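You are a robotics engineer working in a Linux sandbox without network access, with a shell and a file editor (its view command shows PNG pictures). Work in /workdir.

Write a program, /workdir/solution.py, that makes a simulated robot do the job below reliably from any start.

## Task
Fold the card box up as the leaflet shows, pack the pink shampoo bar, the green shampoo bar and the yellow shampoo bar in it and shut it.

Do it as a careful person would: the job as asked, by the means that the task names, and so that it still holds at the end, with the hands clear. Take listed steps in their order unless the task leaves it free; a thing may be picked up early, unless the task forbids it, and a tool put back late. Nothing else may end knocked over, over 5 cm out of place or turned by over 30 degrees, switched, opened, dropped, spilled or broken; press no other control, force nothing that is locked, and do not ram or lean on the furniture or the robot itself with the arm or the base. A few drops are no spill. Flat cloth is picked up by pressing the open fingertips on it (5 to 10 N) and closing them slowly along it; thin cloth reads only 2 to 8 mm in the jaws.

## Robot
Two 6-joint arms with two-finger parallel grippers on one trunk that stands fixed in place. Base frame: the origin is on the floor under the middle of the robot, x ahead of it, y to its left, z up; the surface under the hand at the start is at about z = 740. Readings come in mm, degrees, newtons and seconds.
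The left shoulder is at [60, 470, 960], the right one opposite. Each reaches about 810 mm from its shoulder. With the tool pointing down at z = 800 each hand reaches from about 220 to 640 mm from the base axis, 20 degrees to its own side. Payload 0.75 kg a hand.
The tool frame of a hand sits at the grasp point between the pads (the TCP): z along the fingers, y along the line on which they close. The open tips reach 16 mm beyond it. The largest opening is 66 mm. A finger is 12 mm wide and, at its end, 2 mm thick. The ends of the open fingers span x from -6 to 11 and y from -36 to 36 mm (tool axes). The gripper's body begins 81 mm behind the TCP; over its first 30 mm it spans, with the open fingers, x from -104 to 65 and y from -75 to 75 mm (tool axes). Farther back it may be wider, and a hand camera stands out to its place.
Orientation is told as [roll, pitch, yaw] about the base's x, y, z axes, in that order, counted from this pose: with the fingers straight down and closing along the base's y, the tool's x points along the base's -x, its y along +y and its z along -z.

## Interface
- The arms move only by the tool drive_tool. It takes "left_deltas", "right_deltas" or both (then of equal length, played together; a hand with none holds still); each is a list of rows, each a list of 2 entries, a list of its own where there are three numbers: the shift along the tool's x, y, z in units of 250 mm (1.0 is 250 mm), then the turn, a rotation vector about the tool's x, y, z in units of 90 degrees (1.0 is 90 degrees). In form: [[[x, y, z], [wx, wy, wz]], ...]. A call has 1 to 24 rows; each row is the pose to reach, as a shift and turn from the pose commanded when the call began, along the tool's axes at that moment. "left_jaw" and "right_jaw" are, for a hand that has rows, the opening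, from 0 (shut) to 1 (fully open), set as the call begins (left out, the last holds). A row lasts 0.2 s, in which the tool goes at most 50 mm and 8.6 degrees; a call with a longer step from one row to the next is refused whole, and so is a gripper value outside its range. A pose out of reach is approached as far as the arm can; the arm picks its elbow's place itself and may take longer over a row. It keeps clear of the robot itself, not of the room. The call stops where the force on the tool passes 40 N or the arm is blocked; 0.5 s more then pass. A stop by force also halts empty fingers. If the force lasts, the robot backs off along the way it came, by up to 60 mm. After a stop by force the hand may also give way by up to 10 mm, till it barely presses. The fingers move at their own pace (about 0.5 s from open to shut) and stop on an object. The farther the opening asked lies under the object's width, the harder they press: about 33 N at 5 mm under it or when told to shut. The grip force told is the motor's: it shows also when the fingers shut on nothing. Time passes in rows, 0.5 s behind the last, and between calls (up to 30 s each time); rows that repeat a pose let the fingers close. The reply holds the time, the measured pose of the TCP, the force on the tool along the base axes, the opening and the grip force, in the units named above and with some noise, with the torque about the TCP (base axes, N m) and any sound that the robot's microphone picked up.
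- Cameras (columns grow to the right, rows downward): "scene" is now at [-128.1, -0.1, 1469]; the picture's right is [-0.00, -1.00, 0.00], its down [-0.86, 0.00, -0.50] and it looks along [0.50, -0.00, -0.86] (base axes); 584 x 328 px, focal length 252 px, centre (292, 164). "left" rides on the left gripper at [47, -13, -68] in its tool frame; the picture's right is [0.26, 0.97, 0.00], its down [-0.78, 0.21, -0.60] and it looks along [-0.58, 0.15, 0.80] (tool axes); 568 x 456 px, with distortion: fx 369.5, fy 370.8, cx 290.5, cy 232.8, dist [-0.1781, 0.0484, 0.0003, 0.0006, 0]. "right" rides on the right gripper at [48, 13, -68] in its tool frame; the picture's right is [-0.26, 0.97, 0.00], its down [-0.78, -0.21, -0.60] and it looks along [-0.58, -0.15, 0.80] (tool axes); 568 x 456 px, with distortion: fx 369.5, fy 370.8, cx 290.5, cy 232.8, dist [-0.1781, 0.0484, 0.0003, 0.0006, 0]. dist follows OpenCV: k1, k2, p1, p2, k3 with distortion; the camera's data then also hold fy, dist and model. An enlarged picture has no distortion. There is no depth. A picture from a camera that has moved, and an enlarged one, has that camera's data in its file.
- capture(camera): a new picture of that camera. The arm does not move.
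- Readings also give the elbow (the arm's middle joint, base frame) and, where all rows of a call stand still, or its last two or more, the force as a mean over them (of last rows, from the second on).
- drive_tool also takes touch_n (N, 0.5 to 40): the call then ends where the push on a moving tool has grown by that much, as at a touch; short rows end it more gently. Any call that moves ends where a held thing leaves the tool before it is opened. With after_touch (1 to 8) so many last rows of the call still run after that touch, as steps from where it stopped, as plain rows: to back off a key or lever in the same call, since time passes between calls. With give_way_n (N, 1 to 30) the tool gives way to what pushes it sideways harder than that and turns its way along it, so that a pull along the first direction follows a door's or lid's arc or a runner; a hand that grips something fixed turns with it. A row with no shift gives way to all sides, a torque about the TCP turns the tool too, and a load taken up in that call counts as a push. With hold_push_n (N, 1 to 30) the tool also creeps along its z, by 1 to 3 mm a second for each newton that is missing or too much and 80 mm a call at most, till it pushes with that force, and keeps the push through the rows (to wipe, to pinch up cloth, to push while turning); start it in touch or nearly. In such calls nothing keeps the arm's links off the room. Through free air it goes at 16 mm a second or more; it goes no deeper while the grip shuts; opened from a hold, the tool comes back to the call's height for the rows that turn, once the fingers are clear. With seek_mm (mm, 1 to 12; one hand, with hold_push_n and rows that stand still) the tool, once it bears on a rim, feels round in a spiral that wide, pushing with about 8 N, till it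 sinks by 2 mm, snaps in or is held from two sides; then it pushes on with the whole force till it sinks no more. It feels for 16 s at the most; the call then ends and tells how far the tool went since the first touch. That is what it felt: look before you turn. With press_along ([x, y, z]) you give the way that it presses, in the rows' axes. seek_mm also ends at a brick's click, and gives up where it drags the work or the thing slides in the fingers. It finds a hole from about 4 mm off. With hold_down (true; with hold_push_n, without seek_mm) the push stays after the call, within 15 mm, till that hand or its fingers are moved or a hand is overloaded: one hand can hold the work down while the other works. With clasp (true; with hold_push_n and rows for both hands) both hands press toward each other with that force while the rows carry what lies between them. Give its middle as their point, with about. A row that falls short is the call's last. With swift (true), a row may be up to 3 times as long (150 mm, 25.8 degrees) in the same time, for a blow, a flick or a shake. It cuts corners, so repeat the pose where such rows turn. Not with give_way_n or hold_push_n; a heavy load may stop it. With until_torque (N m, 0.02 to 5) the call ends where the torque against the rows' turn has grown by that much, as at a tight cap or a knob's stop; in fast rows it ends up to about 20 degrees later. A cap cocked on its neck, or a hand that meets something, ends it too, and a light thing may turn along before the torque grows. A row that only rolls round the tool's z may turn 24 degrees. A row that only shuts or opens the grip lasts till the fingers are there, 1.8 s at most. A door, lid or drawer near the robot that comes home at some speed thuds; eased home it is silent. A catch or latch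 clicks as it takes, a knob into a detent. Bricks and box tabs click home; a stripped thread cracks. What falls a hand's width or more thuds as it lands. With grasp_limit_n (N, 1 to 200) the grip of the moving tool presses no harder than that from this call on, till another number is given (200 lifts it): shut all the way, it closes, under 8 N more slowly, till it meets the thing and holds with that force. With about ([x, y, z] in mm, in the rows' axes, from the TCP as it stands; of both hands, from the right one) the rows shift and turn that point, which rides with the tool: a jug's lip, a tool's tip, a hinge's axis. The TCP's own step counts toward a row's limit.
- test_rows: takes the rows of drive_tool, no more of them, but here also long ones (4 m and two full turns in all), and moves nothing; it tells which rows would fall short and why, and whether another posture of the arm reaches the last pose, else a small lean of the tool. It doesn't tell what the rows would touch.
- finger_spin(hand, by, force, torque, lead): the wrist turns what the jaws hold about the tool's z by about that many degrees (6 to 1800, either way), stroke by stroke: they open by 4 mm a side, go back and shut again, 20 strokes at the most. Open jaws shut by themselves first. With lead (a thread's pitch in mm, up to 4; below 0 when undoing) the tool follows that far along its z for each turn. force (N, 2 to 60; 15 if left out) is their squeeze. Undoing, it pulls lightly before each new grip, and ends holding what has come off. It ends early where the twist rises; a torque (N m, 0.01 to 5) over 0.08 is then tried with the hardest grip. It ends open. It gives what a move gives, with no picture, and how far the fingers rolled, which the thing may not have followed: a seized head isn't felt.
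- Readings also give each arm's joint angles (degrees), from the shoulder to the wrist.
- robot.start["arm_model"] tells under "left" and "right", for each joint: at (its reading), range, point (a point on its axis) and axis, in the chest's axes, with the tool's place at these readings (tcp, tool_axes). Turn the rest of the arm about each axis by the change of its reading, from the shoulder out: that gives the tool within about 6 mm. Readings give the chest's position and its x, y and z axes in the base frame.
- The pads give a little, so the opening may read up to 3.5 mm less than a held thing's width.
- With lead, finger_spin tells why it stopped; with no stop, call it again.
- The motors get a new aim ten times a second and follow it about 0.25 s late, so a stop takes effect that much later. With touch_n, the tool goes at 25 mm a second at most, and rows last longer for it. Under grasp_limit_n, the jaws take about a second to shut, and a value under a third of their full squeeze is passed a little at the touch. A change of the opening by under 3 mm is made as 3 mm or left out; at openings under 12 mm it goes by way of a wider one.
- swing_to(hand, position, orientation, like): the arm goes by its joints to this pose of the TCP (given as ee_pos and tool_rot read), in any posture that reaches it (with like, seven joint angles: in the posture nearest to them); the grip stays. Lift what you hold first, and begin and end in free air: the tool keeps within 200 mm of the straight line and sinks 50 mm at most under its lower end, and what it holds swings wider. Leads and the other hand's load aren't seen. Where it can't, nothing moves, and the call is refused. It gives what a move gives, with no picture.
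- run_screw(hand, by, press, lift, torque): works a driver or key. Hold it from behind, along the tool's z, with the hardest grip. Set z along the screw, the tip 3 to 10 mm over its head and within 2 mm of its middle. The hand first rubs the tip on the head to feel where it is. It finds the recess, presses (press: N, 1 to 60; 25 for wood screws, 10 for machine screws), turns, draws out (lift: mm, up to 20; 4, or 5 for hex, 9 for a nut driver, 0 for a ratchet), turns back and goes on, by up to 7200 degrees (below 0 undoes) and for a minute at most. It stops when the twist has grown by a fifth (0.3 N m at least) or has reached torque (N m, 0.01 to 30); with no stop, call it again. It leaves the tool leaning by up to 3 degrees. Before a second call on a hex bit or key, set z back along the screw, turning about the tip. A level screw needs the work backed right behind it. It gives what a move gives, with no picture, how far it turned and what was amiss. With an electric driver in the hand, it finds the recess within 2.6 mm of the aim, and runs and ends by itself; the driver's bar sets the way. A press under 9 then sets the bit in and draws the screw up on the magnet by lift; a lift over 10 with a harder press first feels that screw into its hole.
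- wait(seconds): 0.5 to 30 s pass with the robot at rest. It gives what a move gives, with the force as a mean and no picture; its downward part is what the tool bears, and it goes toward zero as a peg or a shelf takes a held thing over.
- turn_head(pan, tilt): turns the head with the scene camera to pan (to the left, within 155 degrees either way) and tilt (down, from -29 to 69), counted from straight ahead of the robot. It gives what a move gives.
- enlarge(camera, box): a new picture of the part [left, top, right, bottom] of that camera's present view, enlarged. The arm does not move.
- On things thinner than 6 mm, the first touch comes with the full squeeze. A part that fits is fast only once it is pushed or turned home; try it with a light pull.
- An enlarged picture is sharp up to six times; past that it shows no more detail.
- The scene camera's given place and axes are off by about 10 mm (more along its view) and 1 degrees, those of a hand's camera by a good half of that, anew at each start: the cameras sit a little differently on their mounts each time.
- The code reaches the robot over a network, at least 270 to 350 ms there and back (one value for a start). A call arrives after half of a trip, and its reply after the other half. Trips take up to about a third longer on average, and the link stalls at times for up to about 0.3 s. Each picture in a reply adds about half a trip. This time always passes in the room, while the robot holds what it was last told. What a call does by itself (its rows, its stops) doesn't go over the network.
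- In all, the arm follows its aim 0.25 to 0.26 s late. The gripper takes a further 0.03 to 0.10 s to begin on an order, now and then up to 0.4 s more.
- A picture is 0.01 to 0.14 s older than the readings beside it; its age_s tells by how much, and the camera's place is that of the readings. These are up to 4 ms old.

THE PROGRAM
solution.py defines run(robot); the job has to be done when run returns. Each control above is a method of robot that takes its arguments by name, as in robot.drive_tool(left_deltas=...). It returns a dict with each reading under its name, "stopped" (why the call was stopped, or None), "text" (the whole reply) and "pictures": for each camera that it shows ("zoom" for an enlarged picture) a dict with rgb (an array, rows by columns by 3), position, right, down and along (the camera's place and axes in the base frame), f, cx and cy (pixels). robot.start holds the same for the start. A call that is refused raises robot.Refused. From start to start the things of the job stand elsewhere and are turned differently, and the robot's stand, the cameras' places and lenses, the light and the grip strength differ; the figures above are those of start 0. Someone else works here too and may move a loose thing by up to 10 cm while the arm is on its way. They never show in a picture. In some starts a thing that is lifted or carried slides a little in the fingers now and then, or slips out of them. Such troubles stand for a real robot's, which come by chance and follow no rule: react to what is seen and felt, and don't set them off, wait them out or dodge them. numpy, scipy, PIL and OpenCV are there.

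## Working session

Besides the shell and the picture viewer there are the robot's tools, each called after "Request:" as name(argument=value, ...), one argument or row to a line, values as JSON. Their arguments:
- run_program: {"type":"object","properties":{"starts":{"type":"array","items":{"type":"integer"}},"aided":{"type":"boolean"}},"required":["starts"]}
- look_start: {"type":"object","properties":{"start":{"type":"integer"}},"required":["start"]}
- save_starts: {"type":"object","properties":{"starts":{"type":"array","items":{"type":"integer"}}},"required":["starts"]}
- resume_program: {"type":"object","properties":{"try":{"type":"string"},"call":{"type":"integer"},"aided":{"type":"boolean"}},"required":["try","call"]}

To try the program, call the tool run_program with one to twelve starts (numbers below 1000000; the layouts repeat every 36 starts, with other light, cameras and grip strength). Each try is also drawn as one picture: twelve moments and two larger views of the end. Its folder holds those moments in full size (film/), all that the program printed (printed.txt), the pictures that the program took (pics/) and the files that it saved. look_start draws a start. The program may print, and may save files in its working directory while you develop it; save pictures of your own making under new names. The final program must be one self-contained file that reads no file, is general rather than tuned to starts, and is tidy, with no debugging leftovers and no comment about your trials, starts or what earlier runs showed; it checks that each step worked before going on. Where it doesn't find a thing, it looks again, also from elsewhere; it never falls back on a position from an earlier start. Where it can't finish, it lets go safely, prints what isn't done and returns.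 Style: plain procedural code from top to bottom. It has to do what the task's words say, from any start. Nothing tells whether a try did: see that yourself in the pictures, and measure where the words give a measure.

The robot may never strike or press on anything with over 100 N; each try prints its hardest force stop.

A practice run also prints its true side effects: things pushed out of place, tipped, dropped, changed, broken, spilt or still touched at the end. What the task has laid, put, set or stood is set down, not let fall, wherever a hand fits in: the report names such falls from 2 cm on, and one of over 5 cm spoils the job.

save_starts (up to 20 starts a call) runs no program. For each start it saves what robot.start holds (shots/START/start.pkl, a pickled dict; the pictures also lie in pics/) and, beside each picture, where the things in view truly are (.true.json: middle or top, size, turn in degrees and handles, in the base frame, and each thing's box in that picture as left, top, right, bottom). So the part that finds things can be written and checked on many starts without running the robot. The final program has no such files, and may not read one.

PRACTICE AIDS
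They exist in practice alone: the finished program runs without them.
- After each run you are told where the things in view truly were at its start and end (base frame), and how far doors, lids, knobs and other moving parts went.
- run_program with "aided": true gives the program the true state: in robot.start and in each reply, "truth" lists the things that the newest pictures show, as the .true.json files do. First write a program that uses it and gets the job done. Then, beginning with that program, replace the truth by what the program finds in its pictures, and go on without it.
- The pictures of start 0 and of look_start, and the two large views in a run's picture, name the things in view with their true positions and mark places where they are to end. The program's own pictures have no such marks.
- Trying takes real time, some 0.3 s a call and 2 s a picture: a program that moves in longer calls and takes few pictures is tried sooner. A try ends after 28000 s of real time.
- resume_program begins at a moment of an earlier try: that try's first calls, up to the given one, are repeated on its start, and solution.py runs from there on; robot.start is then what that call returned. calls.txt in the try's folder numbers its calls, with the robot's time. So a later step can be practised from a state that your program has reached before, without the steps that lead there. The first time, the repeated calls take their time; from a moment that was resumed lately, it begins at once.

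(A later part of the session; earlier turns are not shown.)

Request:
run_program(
  starts=[19,29,22,32,33,34,25,20,18,2,5,28],
  aided=true,
)

```text
start 19: the program ran to its end; ended at 1921 s after 855 calls; force stops 0; side effects: none; picture: runs/089_start19/film.png
truly, at the start (base frame, mm): card box middle [419.0, -299.0, 741.0], turned 178.0 degrees; shampoo bar middle [418.0, -16.0, 759.0], turned 20.0 degrees; card box inside top [419.0, -301.0, 743.0], turned 178.0 degrees; shampoo bar middle [395.0, 71.0, 759.0], turned 6.0 degrees; shampoo bar middle [373.0, 159.0, 759.0], turned 17.0 degrees; drying board middle [395.0, 71.0, 744.0], turned 14.0 degrees; card box right side middle [300.0, -294.0, 741.0], turned to 0.0 degrees (shut 90.0, open 0.0); card box front wall middle [423.0, -205.0, 741.0], turned to -0.0 degrees (shut 90.0, open 0.0); card box back wall middle [416.0, -393.0, 741.0], turned to -0.0 degrees (shut 90.0, open 0.0); card box right front ear middle [304.0, -198.0, 741.0], turned to -0.0 degrees (shut 90.0, open 0.0); card box right back ear middle [297.0, -388.0, 741.0], turned to 0.0 degrees (shut 90.0, open 0.0); card box wall top middle [424.0, -179.0, 741.0], turned to -0.0 degrees (shut 90.0, open 0.0); card box inner wall middle [425.0, -153.0, 741.0], turned to 0.0 degrees (shut 90.0, open 0.0); card box left side middle [538.0, -303.0, 741.0], turned to 0.0 degrees (shut 90.0, open 0.0); card box left front ear middle [542.0, -206.0, 741.0], turned to -0.0 degrees (shut 90.0, open 0.0); card box left back ear middle [535.0, -397.0, 741.0], turned to 0.0 degrees (shut 90.0, open 0.0)
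truly, at the end (base frame, mm): card box middle [346.0, -174.0, 741.0], turned -179.0 degrees; shampoo bar middle [400.0, -170.0, 754.0], turned 91.0 degrees; card box inside top [346.0, -176.0, 743.0], turned -179.0 degrees; shampoo bar middle [349.0, -170.0, 754.0], turned 91.0 degrees; shampoo bar middle [295.0, -171.0, 754.0], turned 91.0 degrees; card box back wall middle [348.0, -247.0, 764.0], turned to 87.4 degrees (shut 90.0, open 0.0); card box right back ear middle [276.0, -244.0, 764.0], turned to 89.4 degrees (shut 90.0, open 0.0); card box left back ear middle [419.0, -241.0, 764.0], turned to 89.4 degrees (shut 90.0, open 0.0); card box lid middle [346.0, -181.0, 783.0], turned to 95.4 degrees (shut 90.0, open 0.0); card box right lid wing middle [255.0, -181.0, 766.0], turned to 92.2 degrees (shut 90.0, open 0.0); card box right side middle [249.0, -176.0, 764.0], turned to 89.7 degrees (shut 90.0, open 0.0); card box left side middle [442.0, -172.0, 764.0], turned to 89.7 degrees (shut 90.0, open 0.0); card box wall top middle [344.0, -106.0, 787.0], turned to 89.9 degrees (shut 90.0, open 0.0)
truly, parts that move: card box right side turns from 90 (shut) to 0 (open) degrees: 0 at the start, 0 to 152.2 on the way, 89.7 at the end; card box front wall turns from 90 (shut) to 0 (open) degrees: -0 at the start, -3.1 to 90.8 on the way, 89.4 at the end; card box back wall turns from 90 (shut) to 0 (open) degrees: -0 at the start, -0.7 to 90.6 on the way, 87.4 at the end; card box right front ear turns from 90 (shut) to 0 (open) degrees: -0 at the start, -43.8 to 155.6 on the way, 89.6 at the end; card box right back ear turns from 90 (shut) to 0 (open) degrees: 0 at the start, -44.3 to 162.1 on the way, 89.4 at the end; card box wall top turns from 90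 (shut) to 0 (open) degrees: -0 at the start, -0.2 to 119.1 on the way, 89.9 at the end; card box inner wall turns from 90 (shut) to 0 (open) degrees: 0 at the start, -1.3 to 110.2 on the way, 89.2 at the end; card box left side turns from 90 (shut) to 0 (open) degrees: 0 at the start, 0 to 147.6 on the way, 89.7 at the end
The box is folded, packed and shut.

start 29: the program ran to its end; ended at 1867 s after 848 calls; force stops 0; side effects: none; picture: runs/089_start29/film.png
truly, at the start (base frame, mm): card box middle [387.0, -220.0, 741.0], turned -166.0 degrees; shampoo bar middle [473.0, 224.0, 759.0], turned 145.0 degrees; card box inside top [388.0, -221.0, 743.0], turned -166.0 degrees; shampoo bar middle [414.0, 156.0, 759.0], turned 131.0 degrees; shampoo bar middle [355.0, 88.0, 759.0], turned 142.0 degrees; card box front wall middle [365.0, -128.0, 741.0], turned to -0.0 degrees (shut 90.0, open 0.0); card box right side middle [271.0, -248.0, 741.0], turned to 0.0 degrees (shut 90.0, open 0.0); card box wall top middle [358.0, -103.0, 741.0], turned to -0.0 degrees (shut 90.0, open 0.0); card box back wall middle [410.0, -311.0, 741.0], turned to -0.0 degrees (shut 90.0, open 0.0); card box right front ear middle [248.0, -154.0, 741.0], turned to -0.0 degrees (shut 90.0, open 0.0); card box inner wall middle [352.0, -78.0, 741.0], turned to 0.0 degrees (shut 90.0, open 0.0); card box left side middle [503.0, -191.0, 741.0], turned to 0.0 degrees (shut 90.0, open 0.0); card box right back ear middle [294.0, -339.0, 741.0], turned to 0.0 degrees (shut 90.0, open 0.0); drying board middle [414.0, 156.0, 744.0], turned 139.0 degrees; card box left front ear middle [480.0, -97.0, 741.0], turned to -0.0 degrees (shut 90.0, open 0.0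); card box left back ear middle [525.0, -282.0, 741.0], turned to 0.0 degrees (shut 90.0, open 0.0)
truly, at the end (base frame, mm): card box middle [332.0, -65.0, 741.0], turned -178.0 degrees; shampoo bar middle [336.0, -60.0, 754.0], turned -177.0 degrees; card box inside top [332.0, -66.0, 743.0], turned -178.0 degrees; shampoo bar middle [280.0, -63.0, 754.0], turned -178.0 degrees; shampoo bar middle [386.0, -60.0, 754.0], turned -178.0 degrees; card box back wall middle [335.0, -137.0, 764.0], turned to 87.4 degrees (shut 90.0, open 0.0); card box right back ear middle [264.0, -136.0, 764.0], turned to 89.4 degrees (shut 90.0, open 0.0); card box left back ear middle [406.0, -130.0, 764.0], turned to 89.4 degrees (shut 90.0, open 0.0); drying board middle [414.0, 156.0, 744.0], turned 139.0 degrees
truly, parts that move: card box front wall turns from 90 (shut) to 0 (open) degrees: -0 at the start, -2.7 to 90.7 on the way, 89.3 at the end; card box right side turns from 90 (shut) to 0 (open) degrees: 0 at the start, 0 to 152 on the way, 89.8 at the end; card box wall top turns from 90 (shut) to 0 (open) degrees: -0 at the start, -0.1 to 120.2 on the way, 90 at the end; card box back wall turns from 90 (shut) to 0 (open) degrees: -0 at the start, -0.6 to 91.1 on the way, 87.4 at the end; card box right front ear turns from 90 (shut) to 0 (open) degrees: -0 at the start, -43.2 to 155.9 on the way, 89.6 at the end; card box inner wall turns from 90 (shut) to 0 (open) degrees: 0 at the start, -3.5 to 109.2 on the way, 89.1 at the end; card box left side turns from 90 (shut) to 0 (open) degrees: 0 at the start, 0 to 148.7 on the way, 89.2 at the end; card box right back ear turns from 90 (shut) to 0 (open) degrees: 0 at the start, -43.8 to 161.5 on the way, 89.4 at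 the end
The box is folded, packed and shut.

start 22: the program ran to its end; ended at 1682 s after 784 calls; force stops 0; side effects: none; picture: runs/089_start22/film.png
truly, at the start (base frame, mm): card box middle [275.0, -122.0, 741.0], turned 177.0 degrees; shampoo bar middle [440.0, 111.0, 759.0], turned 17.0 degrees; card box inside top [275.0, -124.0, 743.0], turned 177.0 degrees; shampoo bar middle [422.0, 199.0, 759.0], turned 3.0 degrees; shampoo bar middle [404.0, 287.0, 759.0], turned 14.0 degrees; drying board middle [422.0, 199.0, 744.0], turned 11.0 degrees; card box front wall middle [280.0, -28.0, 741.0], turned to -0.0 degrees (shut 90.0, open 0.0); card box wall top middle [282.0, -2.0, 741.0], turned to -0.0 degrees (shut 90.0, open 0.0); card box inner wall middle [283.0, 24.0, 741.0], turned to 0.0 degrees (shut 90.0, open 0.0); card box left front ear middle [399.0, -31.0, 741.0], turned to -0.0 degrees (shut 90.0, open 0.0); card box left side middle [394.0, -128.0, 741.0], turned to 0.0 degrees (shut 90.0, open 0.0); card box back wall middle [271.0, -216.0, 741.0], turned to -0.0 degrees (shut 90.0, open 0.0); card box left back ear middle [389.0, -222.0, 741.0], turned to 0.0 degrees (shut 90.0, open 0.0); card box lid middle [266.0, -305.0, 741.0], turned to 0.0 degrees (shut 90.0, open 0.0); card box left lid wing middle [375.0, -313.0, 741.0], turned to 0.0 degrees (shut 90.0, open 0.0); box leaflet middle [640.0, -146.0, 873.0], turned -87.0 degrees
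truly, at the end (base frame, mm): card box middle [324.0, -57.0, 741.0], turned 179.0 degrees; shampoo bar middle [375.0, -57.0, 754.0], turned 89.0 degrees; card box inside top [324.0, -59.0, 743.0], turned 179.0 degrees; shampoo bar middle [322.0, -56.0, 754.0], turned -1.0 degrees; shampoo bar middle [272.0, -55.0, 754.0], turned -1.0 degrees; drying board middle [422.0, 199.0, 744.0], turned 11.0 degrees; card box back wall middle [323.0, -130.0, 764.0], turned to 87.4 degrees (shut 90.0, open 0.0); card box right back ear middle [252.0, -125.0, 764.0], turned to 89.4 degrees (shut 90.0, open 0.0); card box left back ear middle [394.0, -127.0, 764.0], turned to 89.4 degrees (shut 90.0, open 0.0)
truly, parts that move: card box front wall turns from 90 (shut) to 0 (open) degrees: -0 at the start, -1.4 to 90.7 on the way, 89.4 at the end; card box wall top turns from 90 (shut) to 0 (open) degrees: -0 at the start, -0.3 to 121.4 on the way, 95 at the end; card box inner wall turns from 90 (shut) to 0 (open) degrees: 0 at the start, -1.4 to 109.2 on the way, 84.1 at the end; card box left front ear turns from 90 (shut) to 0 (open) degrees: -0 at the start, -27.8 to 155.5 on the way, 89.6 at the end; card box left side turns from 90 (shut) to 0 (open) degrees: 0 at the start, 0 to 147.9 on the way, 89.8 at the end; card box back wall turns from 90 (shut) to 0 (open) degrees: -0 at the start, -0.7 to 90.6 on the way, 87.4 at the end; card box left back ear turns from 90 (shut) to 0 (open) degrees: 0 at the start, -28.2 to 162.4 on the way, 89.4 at the end; card box lid turns from 90 (shut) to 0 (open) degrees: 0 at the start, -0.5 to 95.4 on the way, 95.4 at the end
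The box is folded, packed and shut.

start 32: the program ran to its end; ended at 1629 s after 722 calls; force stops 0; side effects: none; picture: runs/089_start32/film.png
truly, at the start (base frame, mm): card box middle [301.0, -228.0, 741.0], turned 179.0 degrees; shampoo bar middle [471.0, 89.0, 759.0], turned 23.0 degrees; card box inside top [301.0, -230.0, 743.0], turned 179.0 degrees; shampoo bar middle [445.0, 175.0, 759.0], turned 9.0 degrees; shampoo bar middle [418.0, 261.0, 759.0], turned 20.0 degrees; drying board middle [445.0, 175.0, 744.0], turned 17.0 degrees; card box front wall middle [302.0, -134.0, 741.0], turned to -0.0 degrees (shut 90.0, open 0.0); card box wall top middle [302.0, -108.0, 741.0], turned to -0.0 degrees (shut 90.0, open 0.0); card box inner wall middle [303.0, -83.0, 741.0], turned to 0.0 degrees (shut 90.0, open 0.0); card box left front ear middle [421.0, -133.0, 741.0], turned to -0.0 degrees (shut 90.0, open 0.0); card box left side middle [420.0, -230.0, 741.0], turned to 0.0 degrees (shut 90.0, open 0.0); card box back wall middle [299.0, -323.0, 741.0], turned to -0.0 degrees (shut 90.0, open 0.0); card box left back ear middle [418.0, -324.0, 741.0], turned to 0.0 degrees (shut 90.0, open 0.0); card box lid middle [298.0, -412.0, 741.0], turned to 0.0 degrees (shut 90.0, open 0.0); card box left lid wing middle [407.0, -416.0, 741.0], turned to 0.0 degrees (shut 90.0, open 0.0); card box right lid wing middle [189.0, -413.0, 741.0], turned to 0.0 degrees (shut 90.0, open 0.0)
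truly, at the end (base frame, mm): card box middle [322.0, -54.0, 741.0], turned -178.0 degrees; shampoo bar middle [373.0, -52.0, 754.0], turned 92.0 degrees; card box inside top [322.0, -56.0, 743.0], turned -178.0 degrees; shampoo bar middle [323.0, -51.0, 754.0], turned 92.0 degrees; shampoo bar middle [267.0, -54.0, 754.0], turned 91.0 degrees; drying board middle [445.0, 175.0, 744.0], turned 17.0 degrees; card box back wall middle [324.0, -127.0, 764.0], turned to 87.4 degrees (shut 90.0, open 0.0); card box right back ear middle [253.0, -125.0, 764.0], turned to 89.4 degrees (shut 90.0, open 0.0)
truly, parts that move: card box front wall turns from 90 (shut) to 0 (open) degrees: -0 at the start, -4.1 to 90.8 on the way, 89.4 at the end; card box wall top turns from 90 (shut) to 0 (open) degrees: -0 at the start, -0.2 to 117.2 on the way, 91.3 at the end; card box inner wall turns from 90 (shut) to 0 (open) degrees: 0 at the start, -1.4 to 108.7 on the way, 87.8 at the end; card box left front ear turns from 90 (shut) to 0 (open) degrees: -0 at the start, -27.8 to 156.3 on the way, 89.6 at the end; card box left side turns from 90 (shut) to 0 (open) degrees: 0 at the start, 0 to 148.1 on the way, 89.7 at the end; card box back wall turns from 90 (shut) to 0 (open) degrees: -0 at the start, -0.6 to 90.8 on the way, 87.4 at the end; card box left back ear turns from 90 (shut) to 0 (open) degrees: 0 at the start, -27.9 to 161.7 on the way, 89.4 at the end; card box lid turns from 90 (shut) to 0 (open) degrees: 0 at the start, -0.8 to 95.4 on the way, 95.4 at the end
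The box is folded, packed and shut.

start 33: the program ran to its end; ended at 1666 s after 759 calls; force stops 0; side effects: none; picture: runs/089_start33/film.png
truly, at the start (base frame, mm): card box middle [424.0, -173.0, 741.0], turned 158.0 degrees; shampoo bar middle [638.0, 146.0, 759.0], turned 102.0 degrees; card box inside top [424.0, -175.0, 743.0], turned 158.0 degrees; shampoo bar middle [548.0, 136.0, 759.0], turned 88.0 degrees; shampoo bar middle [459.0, 127.0, 759.0], turned 99.0 degrees; card box right side middle [313.0, -129.0, 741.0], turned to 0.0 degrees (shut 90.0, open 0.0); card box right front ear middle [349.0, -39.0, 741.0], turned to -0.0 degrees (shut 90.0, open 0.0); card box right back ear middle [279.0, -216.0, 741.0], turned to 0.0 degrees (shut 90.0, open 0.0); card box front wall middle [459.0, -86.0, 741.0], turned to -0.0 degrees (shut 90.0, open 0.0); card box back wall middle [389.0, -261.0, 741.0], turned to -0.0 degrees (shut 90.0, open 0.0); card box wall top middle [469.0, -62.0, 741.0], turned to -0.0 degrees (shut 90.0, open 0.0); card box inner wall middle [478.0, -38.0, 741.0], turned to 0.0 degrees (shut 90.0, open 0.0); card box right lid wing middle [254.0, -306.0, 741.0], turned to 0.0 degrees (shut 90.0, open 0.0); drying board middle [548.0, 136.0, 744.0], turned 96.0 degrees; card box lid middle [356.0, -344.0, 741.0], turned to -0.0 degrees (shut 90.0, open 0.0); card box left side middle [535.0, -217.0, 741.0], turned to 0.0 degrees (shut 90.0, open 0.0)
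truly, at the end (base frame, mm): card box middle [331.0, -58.0, 741.0], turned -178.0 degrees; shampoo bar middle [381.0, -54.0, 754.0], turned 92.0 degrees; card box inside top [331.0, -59.0, 743.0], turned -178.0 degrees; shampoo bar middle [330.0, -52.0, 754.0], turned 92.0 degrees; shampoo bar middle [278.0, -58.0, 754.0], turned -177.0 degrees; card box back wall middle [334.0, -130.0, 764.0], turned to 87.4 degrees (shut 90.0, open 0.0); card box right back ear middle [263.0, -129.0, 764.0], turned to 90.2 degrees (shut 90.0, open 0.0); card box left back ear middle [405.0, -123.0, 764.0], turned to 90.0 degrees (shut 90.0, open 0.0)
truly, parts that move: card box right side turns from 90 (shut) to 0 (open) degrees: 0 at the start, 0 to 153.5 on the way, 89.8 at the end; card box right front ear turns from 90 (shut) to 0 (open) degrees: -0 at the start, -48.7 to 155.3 on the way, 89.6 at the end; card box right back ear turns from 90 (shut) to 0 (open) degrees: 0 at the start, -49.2 to 160.3 on the way, 90.2 at the end; card box front wall turns from 90 (shut) to 0 (open) degrees: -0 at the start, -3.1 to 90.7 on the way, 89.4 at the end; card box back wall turns from 90 (shut) to 0 (open) degrees: -0 at the start, -0.7 to 90.9 on the way, 87.4 at the end; card box wall top turns from 90 (shut) to 0 (open) degrees: -0 at the start, -0.2 to 118.5 on the way, 91.7 at the end; card box inner wall turns from 90 (shut) to 0 (open) degrees: 0 at the start, -1.4 to 110.4 on the way, 87.4 at the end; card box right lid wing turns from 90 (shut) to 0 (open) degrees: 0 at the start, 0 to 158.5 on the way, 93.6 at the end
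The box is folded, packed and shut.

start 34: the program ran to its end; ended at 1663 s after 712 calls; force stops 0; side effects: bar box inner is still touched; picture: runs/089_start34/film.png
truly, at the start (base frame, mm): card box middle [406.0, -108.0, 741.0], turned -159.0 degrees; shampoo bar middle [525.0, 228.0, 759.0], turned 118.0 degrees; card box inside top [407.0, -110.0, 743.0], turned -159.0 degrees; shampoo bar middle [441.0, 194.0, 759.0], turned 104.0 degrees; shampoo bar middle [358.0, 161.0, 759.0], turned 115.0 degrees; card box back wall middle [441.0, -196.0, 741.0], turned to -0.0 degrees (shut 90.0, open 0.0); card box right side middle [295.0, -152.0, 741.0], turned to 0.0 degrees (shut 90.0, open 0.0); card box front wall middle [372.0, -21.0, 741.0], turned to -0.0 degrees (shut 90.0, open 0.0); card box right back ear middle [330.0, -239.0, 741.0], turned to 0.0 degrees (shut 90.0, open 0.0); card box wall top middle [363.0, 3.0, 741.0], turned to -0.0 degrees (shut 90.0, open 0.0); card box left side middle [517.0, -65.0, 741.0], turned to 0.0 degrees (shut 90.0, open 0.0); card box right front ear middle [260.0, -62.0, 741.0], turned to -0.0 degrees (shut 90.0, open 0.0); card box left back ear middle [551.0, -152.0, 741.0], turned to 0.0 degrees (shut 90.0, open 0.0); card box lid middle [473.0, -279.0, 741.0], turned to 0.0 degrees (shut 90.0, open 0.0); card box inner wall middle [353.0, 27.0, 741.0], turned to 0.0 degrees (shut 90.0, open 0.0); card box left front ear middle [482.0, 25.0, 741.0], turned to -0.0 degrees (shut 90.0, open 0.0)
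truly, at the end (base frame, mm): card box middle [314.0, 556.0, 945.0], turned 179.0 degrees; shampoo bar middle [525.0, 228.0, 759.0], turned 118.0 degrees; card box inside top [314.0, 555.0, 943.0], turned 179.0 degrees; shampoo bar middle [441.0, 194.0, 759.0], turned 104.0 degrees; shampoo bar middle [358.0, 161.0, 759.0], turned 115.0 degrees; card box inner wall middle [312.0, 511.0, 1030.0], turned to 55.9 degrees (shut 90.0, open 0.0); card box wall top middle [312.0, 523.0, 1050.0], turned to 58.1 degrees (shut 90.0, open 0.0); card box front wall middle [313.0, 541.0, 1034.0], turned to 40.9 degrees (shut 90.0, open 0.0); card box right front ear middle [244.0, 534.0, 1014.0], turned to 88.5 degrees (shut 90.0, open 0.0); card box left side middle [411.0, 531.0, 946.0], turned to 87.1 degrees (shut 90.0, open 0.0); card box right side middle [216.0, 535.0, 944.0], turned to 88.0 degrees (shut 90.0, open 0.0); card box left back ear middle [386.0, 531.0, 878.0], turned to 90.1 degrees (shut 90.0, open 0.0); card box right back ear middle [242.0, 534.0, 877.0], turned to 90.4 degrees (shut 90.0, open 0.0); card box back wall middle [314.0, 541.0, 857.0], turned to 41.7 degrees (shut 90.0, open 0.0); card box lid middle [313.0, 479.0, 792.0], turned to 2.3 degrees (shut 90.0, open 0.0); card box left lid wing middle [403.0, 463.0, 803.0], turned to 95.0 degrees (shut 90.0, open 0.0)
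truly, parts that move: card box back wall turns from 90 (shut) to 0 (open) degrees: -0 at the start, -0.6 to 41.7 on the way, 41.7 at the end; card box right side turns from 90 (shut) to 0 (open) degrees: 0 at the start, 0 to 149.7 on the way, 88 at the end; card box front wall turns from 90 (shut) to 0 (open) degrees: -0 at the start, -1.1 to 90.7 on the way, 40.9 at the end; card box right back ear turns from 90 (shut) to 0 (open) degrees: 0 at the start, -33.5 to 161.2 on the way, 90.4 at the end; card box wall top turns from 90 (shut) to 0 (open) degrees: -0 at the start, -0.2 to 119 on the way, 58.1 at the end; card box left side turns from 90 (shut) to 0 (open) degrees: 0 at the start, 0 to 147.5 on the way, 87.1 at the end; card box right front ear turns from 90 (shut) to 0 (open) degrees: -0 at the start, -32.9 to 155.9 on the way, 88.5 at the end; card box left back ear turns from 90 (shut) to 0 (open) degrees: 0 at the start, -26.3 to 161.4 on the way, 90.1 at the end
Trying to raise the back wall: the box is not seen as it should be.
Trying to raise the back wall: the box is not seen as it should be.
Trying to raise the back wall: the box is not seen as it should be.
Trying to raise the back wall: the box is not seen as it should be.
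Not done: raise the back wall, pack the bars, shut the lid, put the board back.

start 25: the program ran to its end; ended at 1551 s after 714 calls; force stops 0; side effects: none; picture: runs/089_start25/film.png
truly, at the start (base frame, mm): card box middle [290.0, -9.0, 741.0], turned 164.0 degrees; shampoo bar middle [611.0, 228.0, 759.0], turned 79.0 degrees; card box inside top [289.0, -11.0, 743.0], turned 164.0 degrees; shampoo bar middle [525.0, 255.0, 759.0], turned 65.0 degrees; shampoo bar middle [439.0, 281.0, 759.0], turned 76.0 degrees; card box back wall middle [264.0, -100.0, 741.0], turned to -0.0 degrees (shut 90.0, open 0.0); card box left side middle [404.0, -41.0, 741.0], turned to 0.0 degrees (shut 90.0, open 0.0); card box left back ear middle [379.0, -131.0, 741.0], turned to 0.0 degrees (shut 90.0, open 0.0); card box front wall middle [315.0, 82.0, 741.0], turned to -0.0 degrees (shut 90.0, open 0.0); card box lid middle [240.0, -185.0, 741.0], turned to -0.0 degrees (shut 90.0, open 0.0); card box wall top middle [322.0, 107.0, 741.0], turned to -0.0 degrees (shut 90.0, open 0.0); card box inner wall middle [329.0, 131.0, 741.0], turned to 0.0 degrees (shut 90.0, open 0.0); card box left front ear middle [430.0, 52.0, 741.0], turned to -0.0 degrees (shut 90.0, open 0.0); card box left lid wing middle [344.0, -218.0, 741.0], turned to 0.0 degrees (shut 90.0, open 0.0); drying board middle [525.0, 255.0, 744.0], turned 73.0 degrees; card box lid flap middle [217.0, -267.0, 741.0], turned to 0.0 degrees (shut 90.0, open 0.0)
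truly, at the end (base frame, mm): card box middle [324.0, -50.0, 741.0], turned -178.0 degrees; shampoo bar middle [378.0, -44.0, 754.0], turned 92.0 degrees; card box inside top [324.0, -52.0, 743.0], turned -178.0 degrees; shampoo bar middle [325.0, -48.0, 754.0], turned 91.0 degrees; shampoo bar middle [273.0, -49.0, 754.0], turned 92.0 degrees; drying board middle [525.0, 255.0, 744.0], turned 73.0 degrees; card box back wall middle [326.0, -123.0, 764.0], turned to 87.4 degrees (shut 90.0, open 0.0); card box right back ear middle [255.0, -120.0, 764.0], turned to 89.4 degrees (shut 90.0, open 0.0); card box left back ear middle [397.0, -117.0, 764.0], turned to 89.4 degrees (shut 90.0, open 0.0)
truly, parts that move: card box back wall turns from 90 (shut) to 0 (open) degrees: -0 at the start, -0.7 to 90.6 on the way, 87.4 at the end; card box left side turns from 90 (shut) to 0 (open) degrees: 0 at the start, 0 to 147.7 on the way, 89.7 at the end; card box left back ear turns from 90 (shut) to 0 (open) degrees: 0 at the start, -27.6 to 162 on the way, 89.4 at the end; card box front wall turns from 90 (shut) to 0 (open) degrees: -0 at the start, -1 to 90.8 on the way, 89.4 at the end; card box lid turns from 90 (shut) to 0 (open) degrees: -0 at the start, -0.8 to 95.4 on the way, 95.4 at the end; card box wall top turns from 90 (shut) to 0 (open) degrees: -0 at the start, -0.2 to 118.6 on the way, 93.3 at the end; card box inner wall turns from 90 (shut) to 0 (open) degrees: 0 at the start, -1.3 to 107.8 on the way, 85.9 at the end; card box left front ear turns from 90 (shut) to 0 (open) degrees: -0 at the start, -27.2 to 155.8 on the way, 89.6 at the end
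The box is folded, packed and shut.

start 20: the program ran to its end; ended at 1693 s after 761 calls; force stops 0; side effects: none; picture: runs/089_start20/film.png
truly, at the start (base frame, mm): card box middle [332.0, -37.0, 741.0], turned -141.0 degrees; shampoo bar middle [339.0, 404.0, 759.0], turned -90.0 degrees; card box inside top [333.0, -38.0, 743.0], turned -141.0 degrees; shampoo bar middle [428.0, 394.0, 759.0], turned -104.0 degrees; shampoo bar middle [517.0, 384.0, 759.0], turned -93.0 degrees; card box front wall middle [272.0, 36.0, 741.0], turned to -0.0 degrees (shut 90.0, open 0.0); card box wall top middle [255.0, 56.0, 741.0], turned to -0.0 degrees (shut 90.0, open 0.0); card box inner wall middle [239.0, 75.0, 741.0], turned to 0.0 degrees (shut 90.0, open 0.0); card box left front ear middle [362.0, 113.0, 741.0], turned to -0.0 degrees (shut 90.0, open 0.0); card box left side middle [424.0, 39.0, 741.0], turned to 0.0 degrees (shut 90.0, open 0.0); card box right side middle [240.0, -113.0, 741.0], turned to 0.0 degrees (shut 90.0, open 0.0); drying board middle [428.0, 394.0, 744.0], turned -97.0 degrees; card box back wall middle [392.0, -110.0, 741.0], turned to -0.0 degrees (shut 90.0, open 0.0); card box left back ear middle [483.0, -34.0, 741.0], turned to 0.0 degrees (shut 90.0, open 0.0); card box right back ear middle [299.0, -185.0, 741.0], turned to 0.0 degrees (shut 90.0, open 0.0); card box lid middle [448.0, -178.0, 741.0], turned to 0.0 degrees (shut 90.0, open 0.0)
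truly, at the end (base frame, mm): card box middle [336.0, -59.0, 741.0], turned 180.0 degrees; shampoo bar middle [285.0, -55.0, 754.0], turned -90.0 degrees; card box inside top [336.0, -60.0, 743.0], turned 180.0 degrees; shampoo bar middle [336.0, -56.0, 754.0], turned -91.0 degrees; shampoo bar middle [390.0, -57.0, 754.0], turned -90.0 degrees; drying board middle [428.0, 394.0, 744.0], turned -97.0 degrees; card box back wall middle [336.0, -131.0, 764.0], turned to 87.3 degrees (shut 90.0, open 0.0); card box right back ear middle [265.0, -126.0, 764.0], turned to 90.6 degrees (shut 90.0, open 0.0); card box left back ear middle [407.0, -127.0, 764.0], turned to 90.4 degrees (shut 90.0, open 0.0)
truly, parts that move: card box front wall turns from 90 (shut) to 0 (open) degrees: -0 at the start, -2.1 to 90.7 on the way, 89.3 at the end; card box wall top turns from 90 (shut) to 0 (open) degrees: -0 at the start, -0.2 to 119.3 on the way, 90.5 at the end; card box inner wall turns from 90 (shut) to 0 (open) degrees: 0 at the start, -1.4 to 108.8 on the way, 88.6 at the end; card box left front ear turns from 90 (shut) to 0 (open) degrees: -0 at the start, -24.9 to 155.6 on the way, 89.6 at the end; card box left side turns from 90 (shut) to 0 (open) degrees: 0 at the start, 0 to 147.1 on the way, 89.7 at the end; card box right side turns from 90 (shut) to 0 (open) degrees: 0 at the start, 0 to 154.8 on the way, 90.4 at the end; card box back wall turns from 90 (shut) to 0 (open) degrees: -0 at the start, -0.9 to 91.2 on the way, 87.3 at the end; card box left back ear turns from 90 (shut) to 0 (open) degrees: 0 at the start, -25.4 to 162.1 on the way, 90.4 at the end
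The box is folded, packed and shut.

start 18: the program ran to its end; ended at 1708 s after 759 calls; force stops 0; side effects: none; picture: runs/089_start18/film.png
truly, at the start (base frame, mm): card box middle [357.0, -114.0, 741.0], turned 166.0 degrees; shampoo bar middle [574.0, 184.0, 759.0], turned 64.0 degrees; card box inside top [357.0, -116.0, 743.0], turned 166.0 degrees; shampoo bar middle [497.0, 231.0, 759.0], turned 50.0 degrees; shampoo bar middle [421.0, 279.0, 759.0], turned 61.0 degrees; card box front wall middle [380.0, -23.0, 741.0], turned to -0.0 degrees (shut 90.0, open 0.0); card box wall top middle [386.0, 2.0, 741.0], turned to -0.0 degrees (shut 90.0, open 0.0); card box right side middle [241.0, -86.0, 741.0], turned to 0.0 degrees (shut 90.0, open 0.0); card box right front ear middle [265.0, 8.0, 741.0], turned to -0.0 degrees (shut 90.0, open 0.0); card box inner wall middle [392.0, 27.0, 741.0], turned to 0.0 degrees (shut 90.0, open 0.0); card box back wall middle [334.0, -206.0, 741.0], turned to -0.0 degrees (shut 90.0, open 0.0); card box left side middle [473.0, -143.0, 741.0], turned to 0.0 degrees (shut 90.0, open 0.0); card box right back ear middle [219.0, -177.0, 741.0], turned to 0.0 degrees (shut 90.0, open 0.0); card box left front ear middle [496.0, -49.0, 741.0], turned to -0.0 degrees (shut 90.0, open 0.0); card box left back ear middle [450.0, -234.0, 741.0], turned to 0.0 degrees (shut 90.0, open 0.0); card box lid middle [313.0, -292.0, 741.0], turned to 0.0 degrees (shut 90.0, open 0.0)
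truly, at the end (base frame, mm): card box middle [330.0, -51.0, 741.0], turned -178.0 degrees; shampoo bar middle [386.0, -47.0, 754.0], turned 93.0 degrees; card box inside top [330.0, -53.0, 743.0], turned -178.0 degrees; shampoo bar middle [334.0, -48.0, 754.0], turned 93.0 degrees; shampoo bar middle [278.0, -50.0, 754.0], turned 93.0 degrees; drying board middle [497.0, 231.0, 744.0], turned 58.0 degrees; card box back wall middle [333.0, -124.0, 764.0], turned to 87.4 degrees (shut 90.0, open 0.0); card box right back ear middle [261.0, -122.0, 764.0], turned to 89.4 degrees (shut 90.0, open 0.0)
truly, parts that move: card box front wall turns from 90 (shut) to 0 (open) degrees: -0 at the start, -1.2 to 90.7 on the way, 89.4 at the end; card box wall top turns from 90 (shut) to 0 (open) degrees: -0 at the start, -0.2 to 120.5 on the way, 94.8 at the end; card box right side turns from 90 (shut) to 0 (open) degrees: 0 at the start, 0 to 150.3 on the way, 89.8 at the end; card box right front ear turns from 90 (shut) to 0 (open) degrees: -0 at the start, -36.6 to 155.1 on the way, 89.6 at the end; card box inner wall turns from 90 (shut) to 0 (open) degrees: 0 at the start, -1.4 to 109.5 on the way, 84.5 at the end; card box back wall turns from 90 (shut) to 0 (open) degrees: -0 at the start, -0.9 to 90.6 on the way, 87.4 at the end; card box left side turns from 90 (shut) to 0 (open) degrees: 0 at the start, 0 to 147.5 on the way, 89.8 at the end; card box right back ear turns from 90 (shut) to 0 (open) degrees: 0 at the start, -37.2 to 161.5 on the way, 89.4 at the end
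The box is folded, packed and shut.

start 2: the program ran to its end; ended at 1583 s after 719 calls; force stops 0; side effects: none; picture: runs/089_start2/film.png
truly, at the start (base frame, mm): card box middle [352.0, -143.0, 741.0], turned -175.0 degrees; shampoo bar middle [470.0, 111.0, 759.0], turned 32.0 degrees; card box inside top [353.0, -144.0, 743.0], turned -175.0 degrees; shampoo bar middle [431.0, 192.0, 759.0], turned 18.0 degrees; shampoo bar middle [391.0, 273.0, 759.0], turned 29.0 degrees; drying board middle [431.0, 192.0, 744.0], turned 26.0 degrees; card box front wall middle [344.0, -49.0, 741.0], turned to -0.0 degrees (shut 90.0, open 0.0); card box right side middle [234.0, -154.0, 741.0], turned to 0.0 degrees (shut 90.0, open 0.0); card box back wall middle [361.0, -236.0, 741.0], turned to -0.0 degrees (shut 90.0, open 0.0); card box wall top middle [341.0, -23.0, 741.0], turned to -0.0 degrees (shut 90.0, open 0.0); card box right front ear middle [225.0, -57.0, 741.0], turned to -0.0 degrees (shut 90.0, open 0.0); card box right back ear middle [243.0, -247.0, 741.0], turned to 0.0 degrees (shut 90.0, open 0.0); card box inner wall middle [339.0, 2.0, 741.0], turned to 0.0 degrees (shut 90.0, open 0.0); card box left side middle [471.0, -131.0, 741.0], turned to 0.0 degrees (shut 90.0, open 0.0); card box left front ear middle [462.0, -35.0, 741.0], turned to -0.0 degrees (shut 90.0, open 0.0); card box left back ear middle [480.0, -225.0, 741.0], turned to 0.0 degrees (shut 90.0, open 0.0)
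truly, at the end (base frame, mm): card box middle [328.0, -47.0, 741.0], turned -179.0 degrees; shampoo bar middle [383.0, -41.0, 754.0], turned 91.0 degrees; card box inside top [328.0, -48.0, 743.0], turned -179.0 degrees; shampoo bar middle [332.0, -43.0, 754.0], turned 91.0 degrees; shampoo bar middle [276.0, -43.0, 754.0], turned 91.0 degrees; drying board middle [431.0, 192.0, 744.0], turned 26.0 degrees; card box back wall middle [329.0, -119.0, 764.0], turned to 87.4 degrees (shut 90.0, open 0.0); card box right back ear middle [258.0, -116.0, 764.0], turned to 89.4 degrees (shut 90.0, open 0.0)
truly, parts that move: card box front wall turns from 90 (shut) to 0 (open) degrees: -0 at the start, -2.2 to 90.8 on the way, 89.4 at the end; card box right side turns from 90 (shut) to 0 (open) degrees: 0 at the start, 0 to 146.4 on the way, 89.7 at the end; card box back wall turns from 90 (shut) to 0 (open) degrees: -0 at the start, -0.6 to 90.8 on the way, 87.4 at the end; card box wall top turns from 90 (shut) to 0 (open) degrees: -0 at the start, -0.2 to 118.3 on the way, 91.2 at the end; card box right front ear turns from 90 (shut) to 0 (open) degrees: -0 at the start, -23.8 to 156.1 on the way, 89.6 at the end; card box right back ear turns from 90 (shut) to 0 (open) degrees: 0 at the start, -24.2 to 161.2 on the way, 89.4 at the end; card box inner wall turns from 90 (shut) to 0 (open) degrees: 0 at the start, -1.5 to 109.4 on the way, 87.9 at the end; card box left side turns from 90 (shut) to 0 (open) degrees: 0 at the start, 0 to 147.6 on the way, 89.7 at the end
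The box is folded, packed and shut.

start 5: the program ran to its end; ended at 1643 s after 731 calls; force stops 0; side effects: none; picture: runs/089_start5/film.png
truly, at the start (base frame, mm): card box middle [345.0, -258.0, 741.0], turned -147.0 degrees; shampoo bar middle [344.0, 89.0, 759.0], turned -62.0 degrees; card box inside top [346.0, -260.0, 743.0], turned -147.0 degrees; shampoo bar middle [428.0, 122.0, 759.0], turned -76.0 degrees; shampoo bar middle [511.0, 155.0, 759.0], turned -65.0 degrees; card box front wall middle [294.0, -179.0, 741.0], turned to -0.0 degrees (shut 90.0, open 0.0); card box wall top middle [280.0, -157.0, 741.0], turned to -0.0 degrees (shut 90.0, open 0.0); card box back wall middle [396.0, -337.0, 741.0], turned to -0.0 degrees (shut 90.0, open 0.0); card box left side middle [445.0, -194.0, 741.0], turned to 0.0 degrees (shut 90.0, open 0.0); card box right side middle [245.0, -323.0, 741.0], turned to 0.0 degrees (shut 90.0, open 0.0); card box inner wall middle [266.0, -136.0, 741.0], turned to 0.0 degrees (shut 90.0, open 0.0); card box left front ear middle [392.0, -112.0, 741.0], turned to -0.0 degrees (shut 90.0, open 0.0); card box left back ear middle [496.0, -272.0, 741.0], turned to 0.0 degrees (shut 90.0, open 0.0); card box right back ear middle [296.0, -401.0, 741.0], turned to 0.0 degrees (shut 90.0, open 0.0); card box lid middle [444.0, -412.0, 741.0], turned to 0.0 degrees (shut 90.0, open 0.0); drying board middle [428.0, 122.0, 744.0], turned -68.0 degrees
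truly, at the end (base frame, mm): card box middle [336.0, -59.0, 741.0], turned -178.0 degrees; shampoo bar middle [286.0, -58.0, 754.0], turned 2.0 degrees; card box inside top [336.0, -60.0, 743.0], turned -178.0 degrees; shampoo bar middle [341.0, -55.0, 754.0], turned 2.0 degrees; shampoo bar middle [393.0, -54.0, 754.0], turned -88.0 degrees; card box back wall middle [339.0, -131.0, 764.0], turned to 87.4 degrees (shut 90.0, open 0.0); card box right back ear middle [267.0, -130.0, 764.0], turned to 89.4 degrees (shut 90.0, open 0.0); card box left back ear middle [410.0, -125.0, 764.0], turned to 89.4 degrees (shut 90.0, open 0.0)
truly, parts that move: card box front wall turns from 90 (shut) to 0 (open) degrees: -0 at the start, -3.5 to 90.7 on the way, 89.4 at the end; card box wall top turns from 90 (shut) to 0 (open) degrees: -0 at the start, -0.2 to 120.1 on the way, 91.5 at the end; card box back wall turns from 90 (shut) to 0 (open) degrees: -0 at the start, -0.6 to 90.6 on the way, 87.4 at the end; card box left side turns from 90 (shut) to 0 (open) degrees: 0 at the start, 0 to 149.6 on the way, 89.7 at the end; card box right side turns from 90 (shut) to 0 (open) degrees: 0 at the start, 0 to 148.1 on the way, 89.2 at the end; card box inner wall turns from 90 (shut) to 0 (open) degrees: 0 at the start, -1.3 to 110.5 on the way, 87.6 at the end; card box left front ear turns from 90 (shut) to 0 (open) degrees: -0 at the start, -32.7 to 156.9 on the way, 89.6 at the end; card box left back ear turns from 90 (shut) to 0 (open) degrees: 0 at the start, -33.3 to 160.7 on the way, 89.4 at the end
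The box is folded, packed and shut.

start 28: the program ran to its end; ended at 1723 s after 768 calls; force stops 0; side effects: none; picture: runs/089_start28/film.png
truly, at the start (base frame, mm): card box middle [438.0, -121.0, 741.0], turned -179.0 degrees; shampoo bar middle [568.0, 295.0, 759.0], turned 173.0 degrees; card box inside top [438.0, -122.0, 743.0], turned -179.0 degrees; shampoo bar middle [549.0, 207.0, 759.0], turned 159.0 degrees; shampoo bar middle [529.0, 119.0, 759.0], turned 170.0 degrees; card box right side middle [319.0, -123.0, 741.0], turned to 0.0 degrees (shut 90.0, open 0.0); card box right front ear middle [317.0, -26.0, 741.0], turned to -0.0 degrees (shut 90.0, open 0.0); card box right back ear middle [321.0, -216.0, 741.0], turned to 0.0 degrees (shut 90.0, open 0.0); card box front wall middle [436.0, -26.0, 741.0], turned to -0.0 degrees (shut 90.0, open 0.0); card box back wall middle [440.0, -215.0, 741.0], turned to -0.0 degrees (shut 90.0, open 0.0); card box wall top middle [436.0, 0.0, 741.0], turned to -0.0 degrees (shut 90.0, open 0.0); card box inner wall middle [435.0, 25.0, 741.0], turned to 0.0 degrees (shut 90.0, open 0.0); card box right lid wing middle [332.0, -309.0, 741.0], turned to 0.0 degrees (shut 90.0, open 0.0); card box lid middle [441.0, -304.0, 741.0], turned to 0.0 degrees (shut 90.0, open 0.0); card box left side middle [557.0, -119.0, 741.0], turned to 0.0 degrees (shut 90.0, open 0.0); card box left front ear middle [555.0, -22.0, 741.0], turned to -0.0 degrees (shut 90.0, open 0.0)
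truly, at the end (base frame, mm): card box middle [368.0, -68.0, 741.0], turned 180.0 degrees; shampoo bar middle [314.0, -64.0, 754.0], turned 177.0 degrees; card box inside top [368.0, -69.0, 743.0], turned 180.0 degrees; shampoo bar middle [372.0, -62.0, 754.0], turned 178.0 degrees; shampoo bar middle [424.0, -65.0, 754.0], turned -180.0 degrees; card box back wall middle [368.0, -140.0, 764.0], turned to 87.3 degrees (shut 90.0, open 0.0); card box right back ear middle [296.0, -136.0, 764.0], turned to 90.0 degrees (shut 90.0, open 0.0); drying board middle [549.0, 207.0, 744.0], turned 167.0 degrees
truly, parts that move: card box right side turns from 90 (shut) to 0 (open) degrees: 0 at the start, 0 to 146.7 on the way, 89.6 at the end; card box right front ear turns from 90 (shut) to 0 (open) degrees: -0 at the start, -24.8 to 155.4 on the way, 89.6 at the end; card box right back ear turns from 90 (shut) to 0 (open) degrees: 0 at the start, -25.3 to 159.8 on the way, 90 at the end; card box front wall turns from 90 (shut) to 0 (open) degrees: -0 at the start, -1.6 to 90.7 on the way, 89.3 at the end; card box back wall turns from 90 (shut) to 0 (open) degrees: -0 at the start, -0.7 to 90.9 on the way, 87.3 at the end; card box wall top turns from 90 (shut) to 0 (open) degrees: -0 at the start, -0.1 to 117.6 on the way, 87.3 at the end; card box inner wall turns from 90 (shut) to 0 (open) degrees: 0 at the start, -1.4 to 109.8 on the way, 91.8 at the end; card box right lid wing turns from 90 (shut) to 0 (open) degrees: 0 at the start, 0 to 156.9 on the way, 92 at the end
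The box is folded, packed and shut.
```

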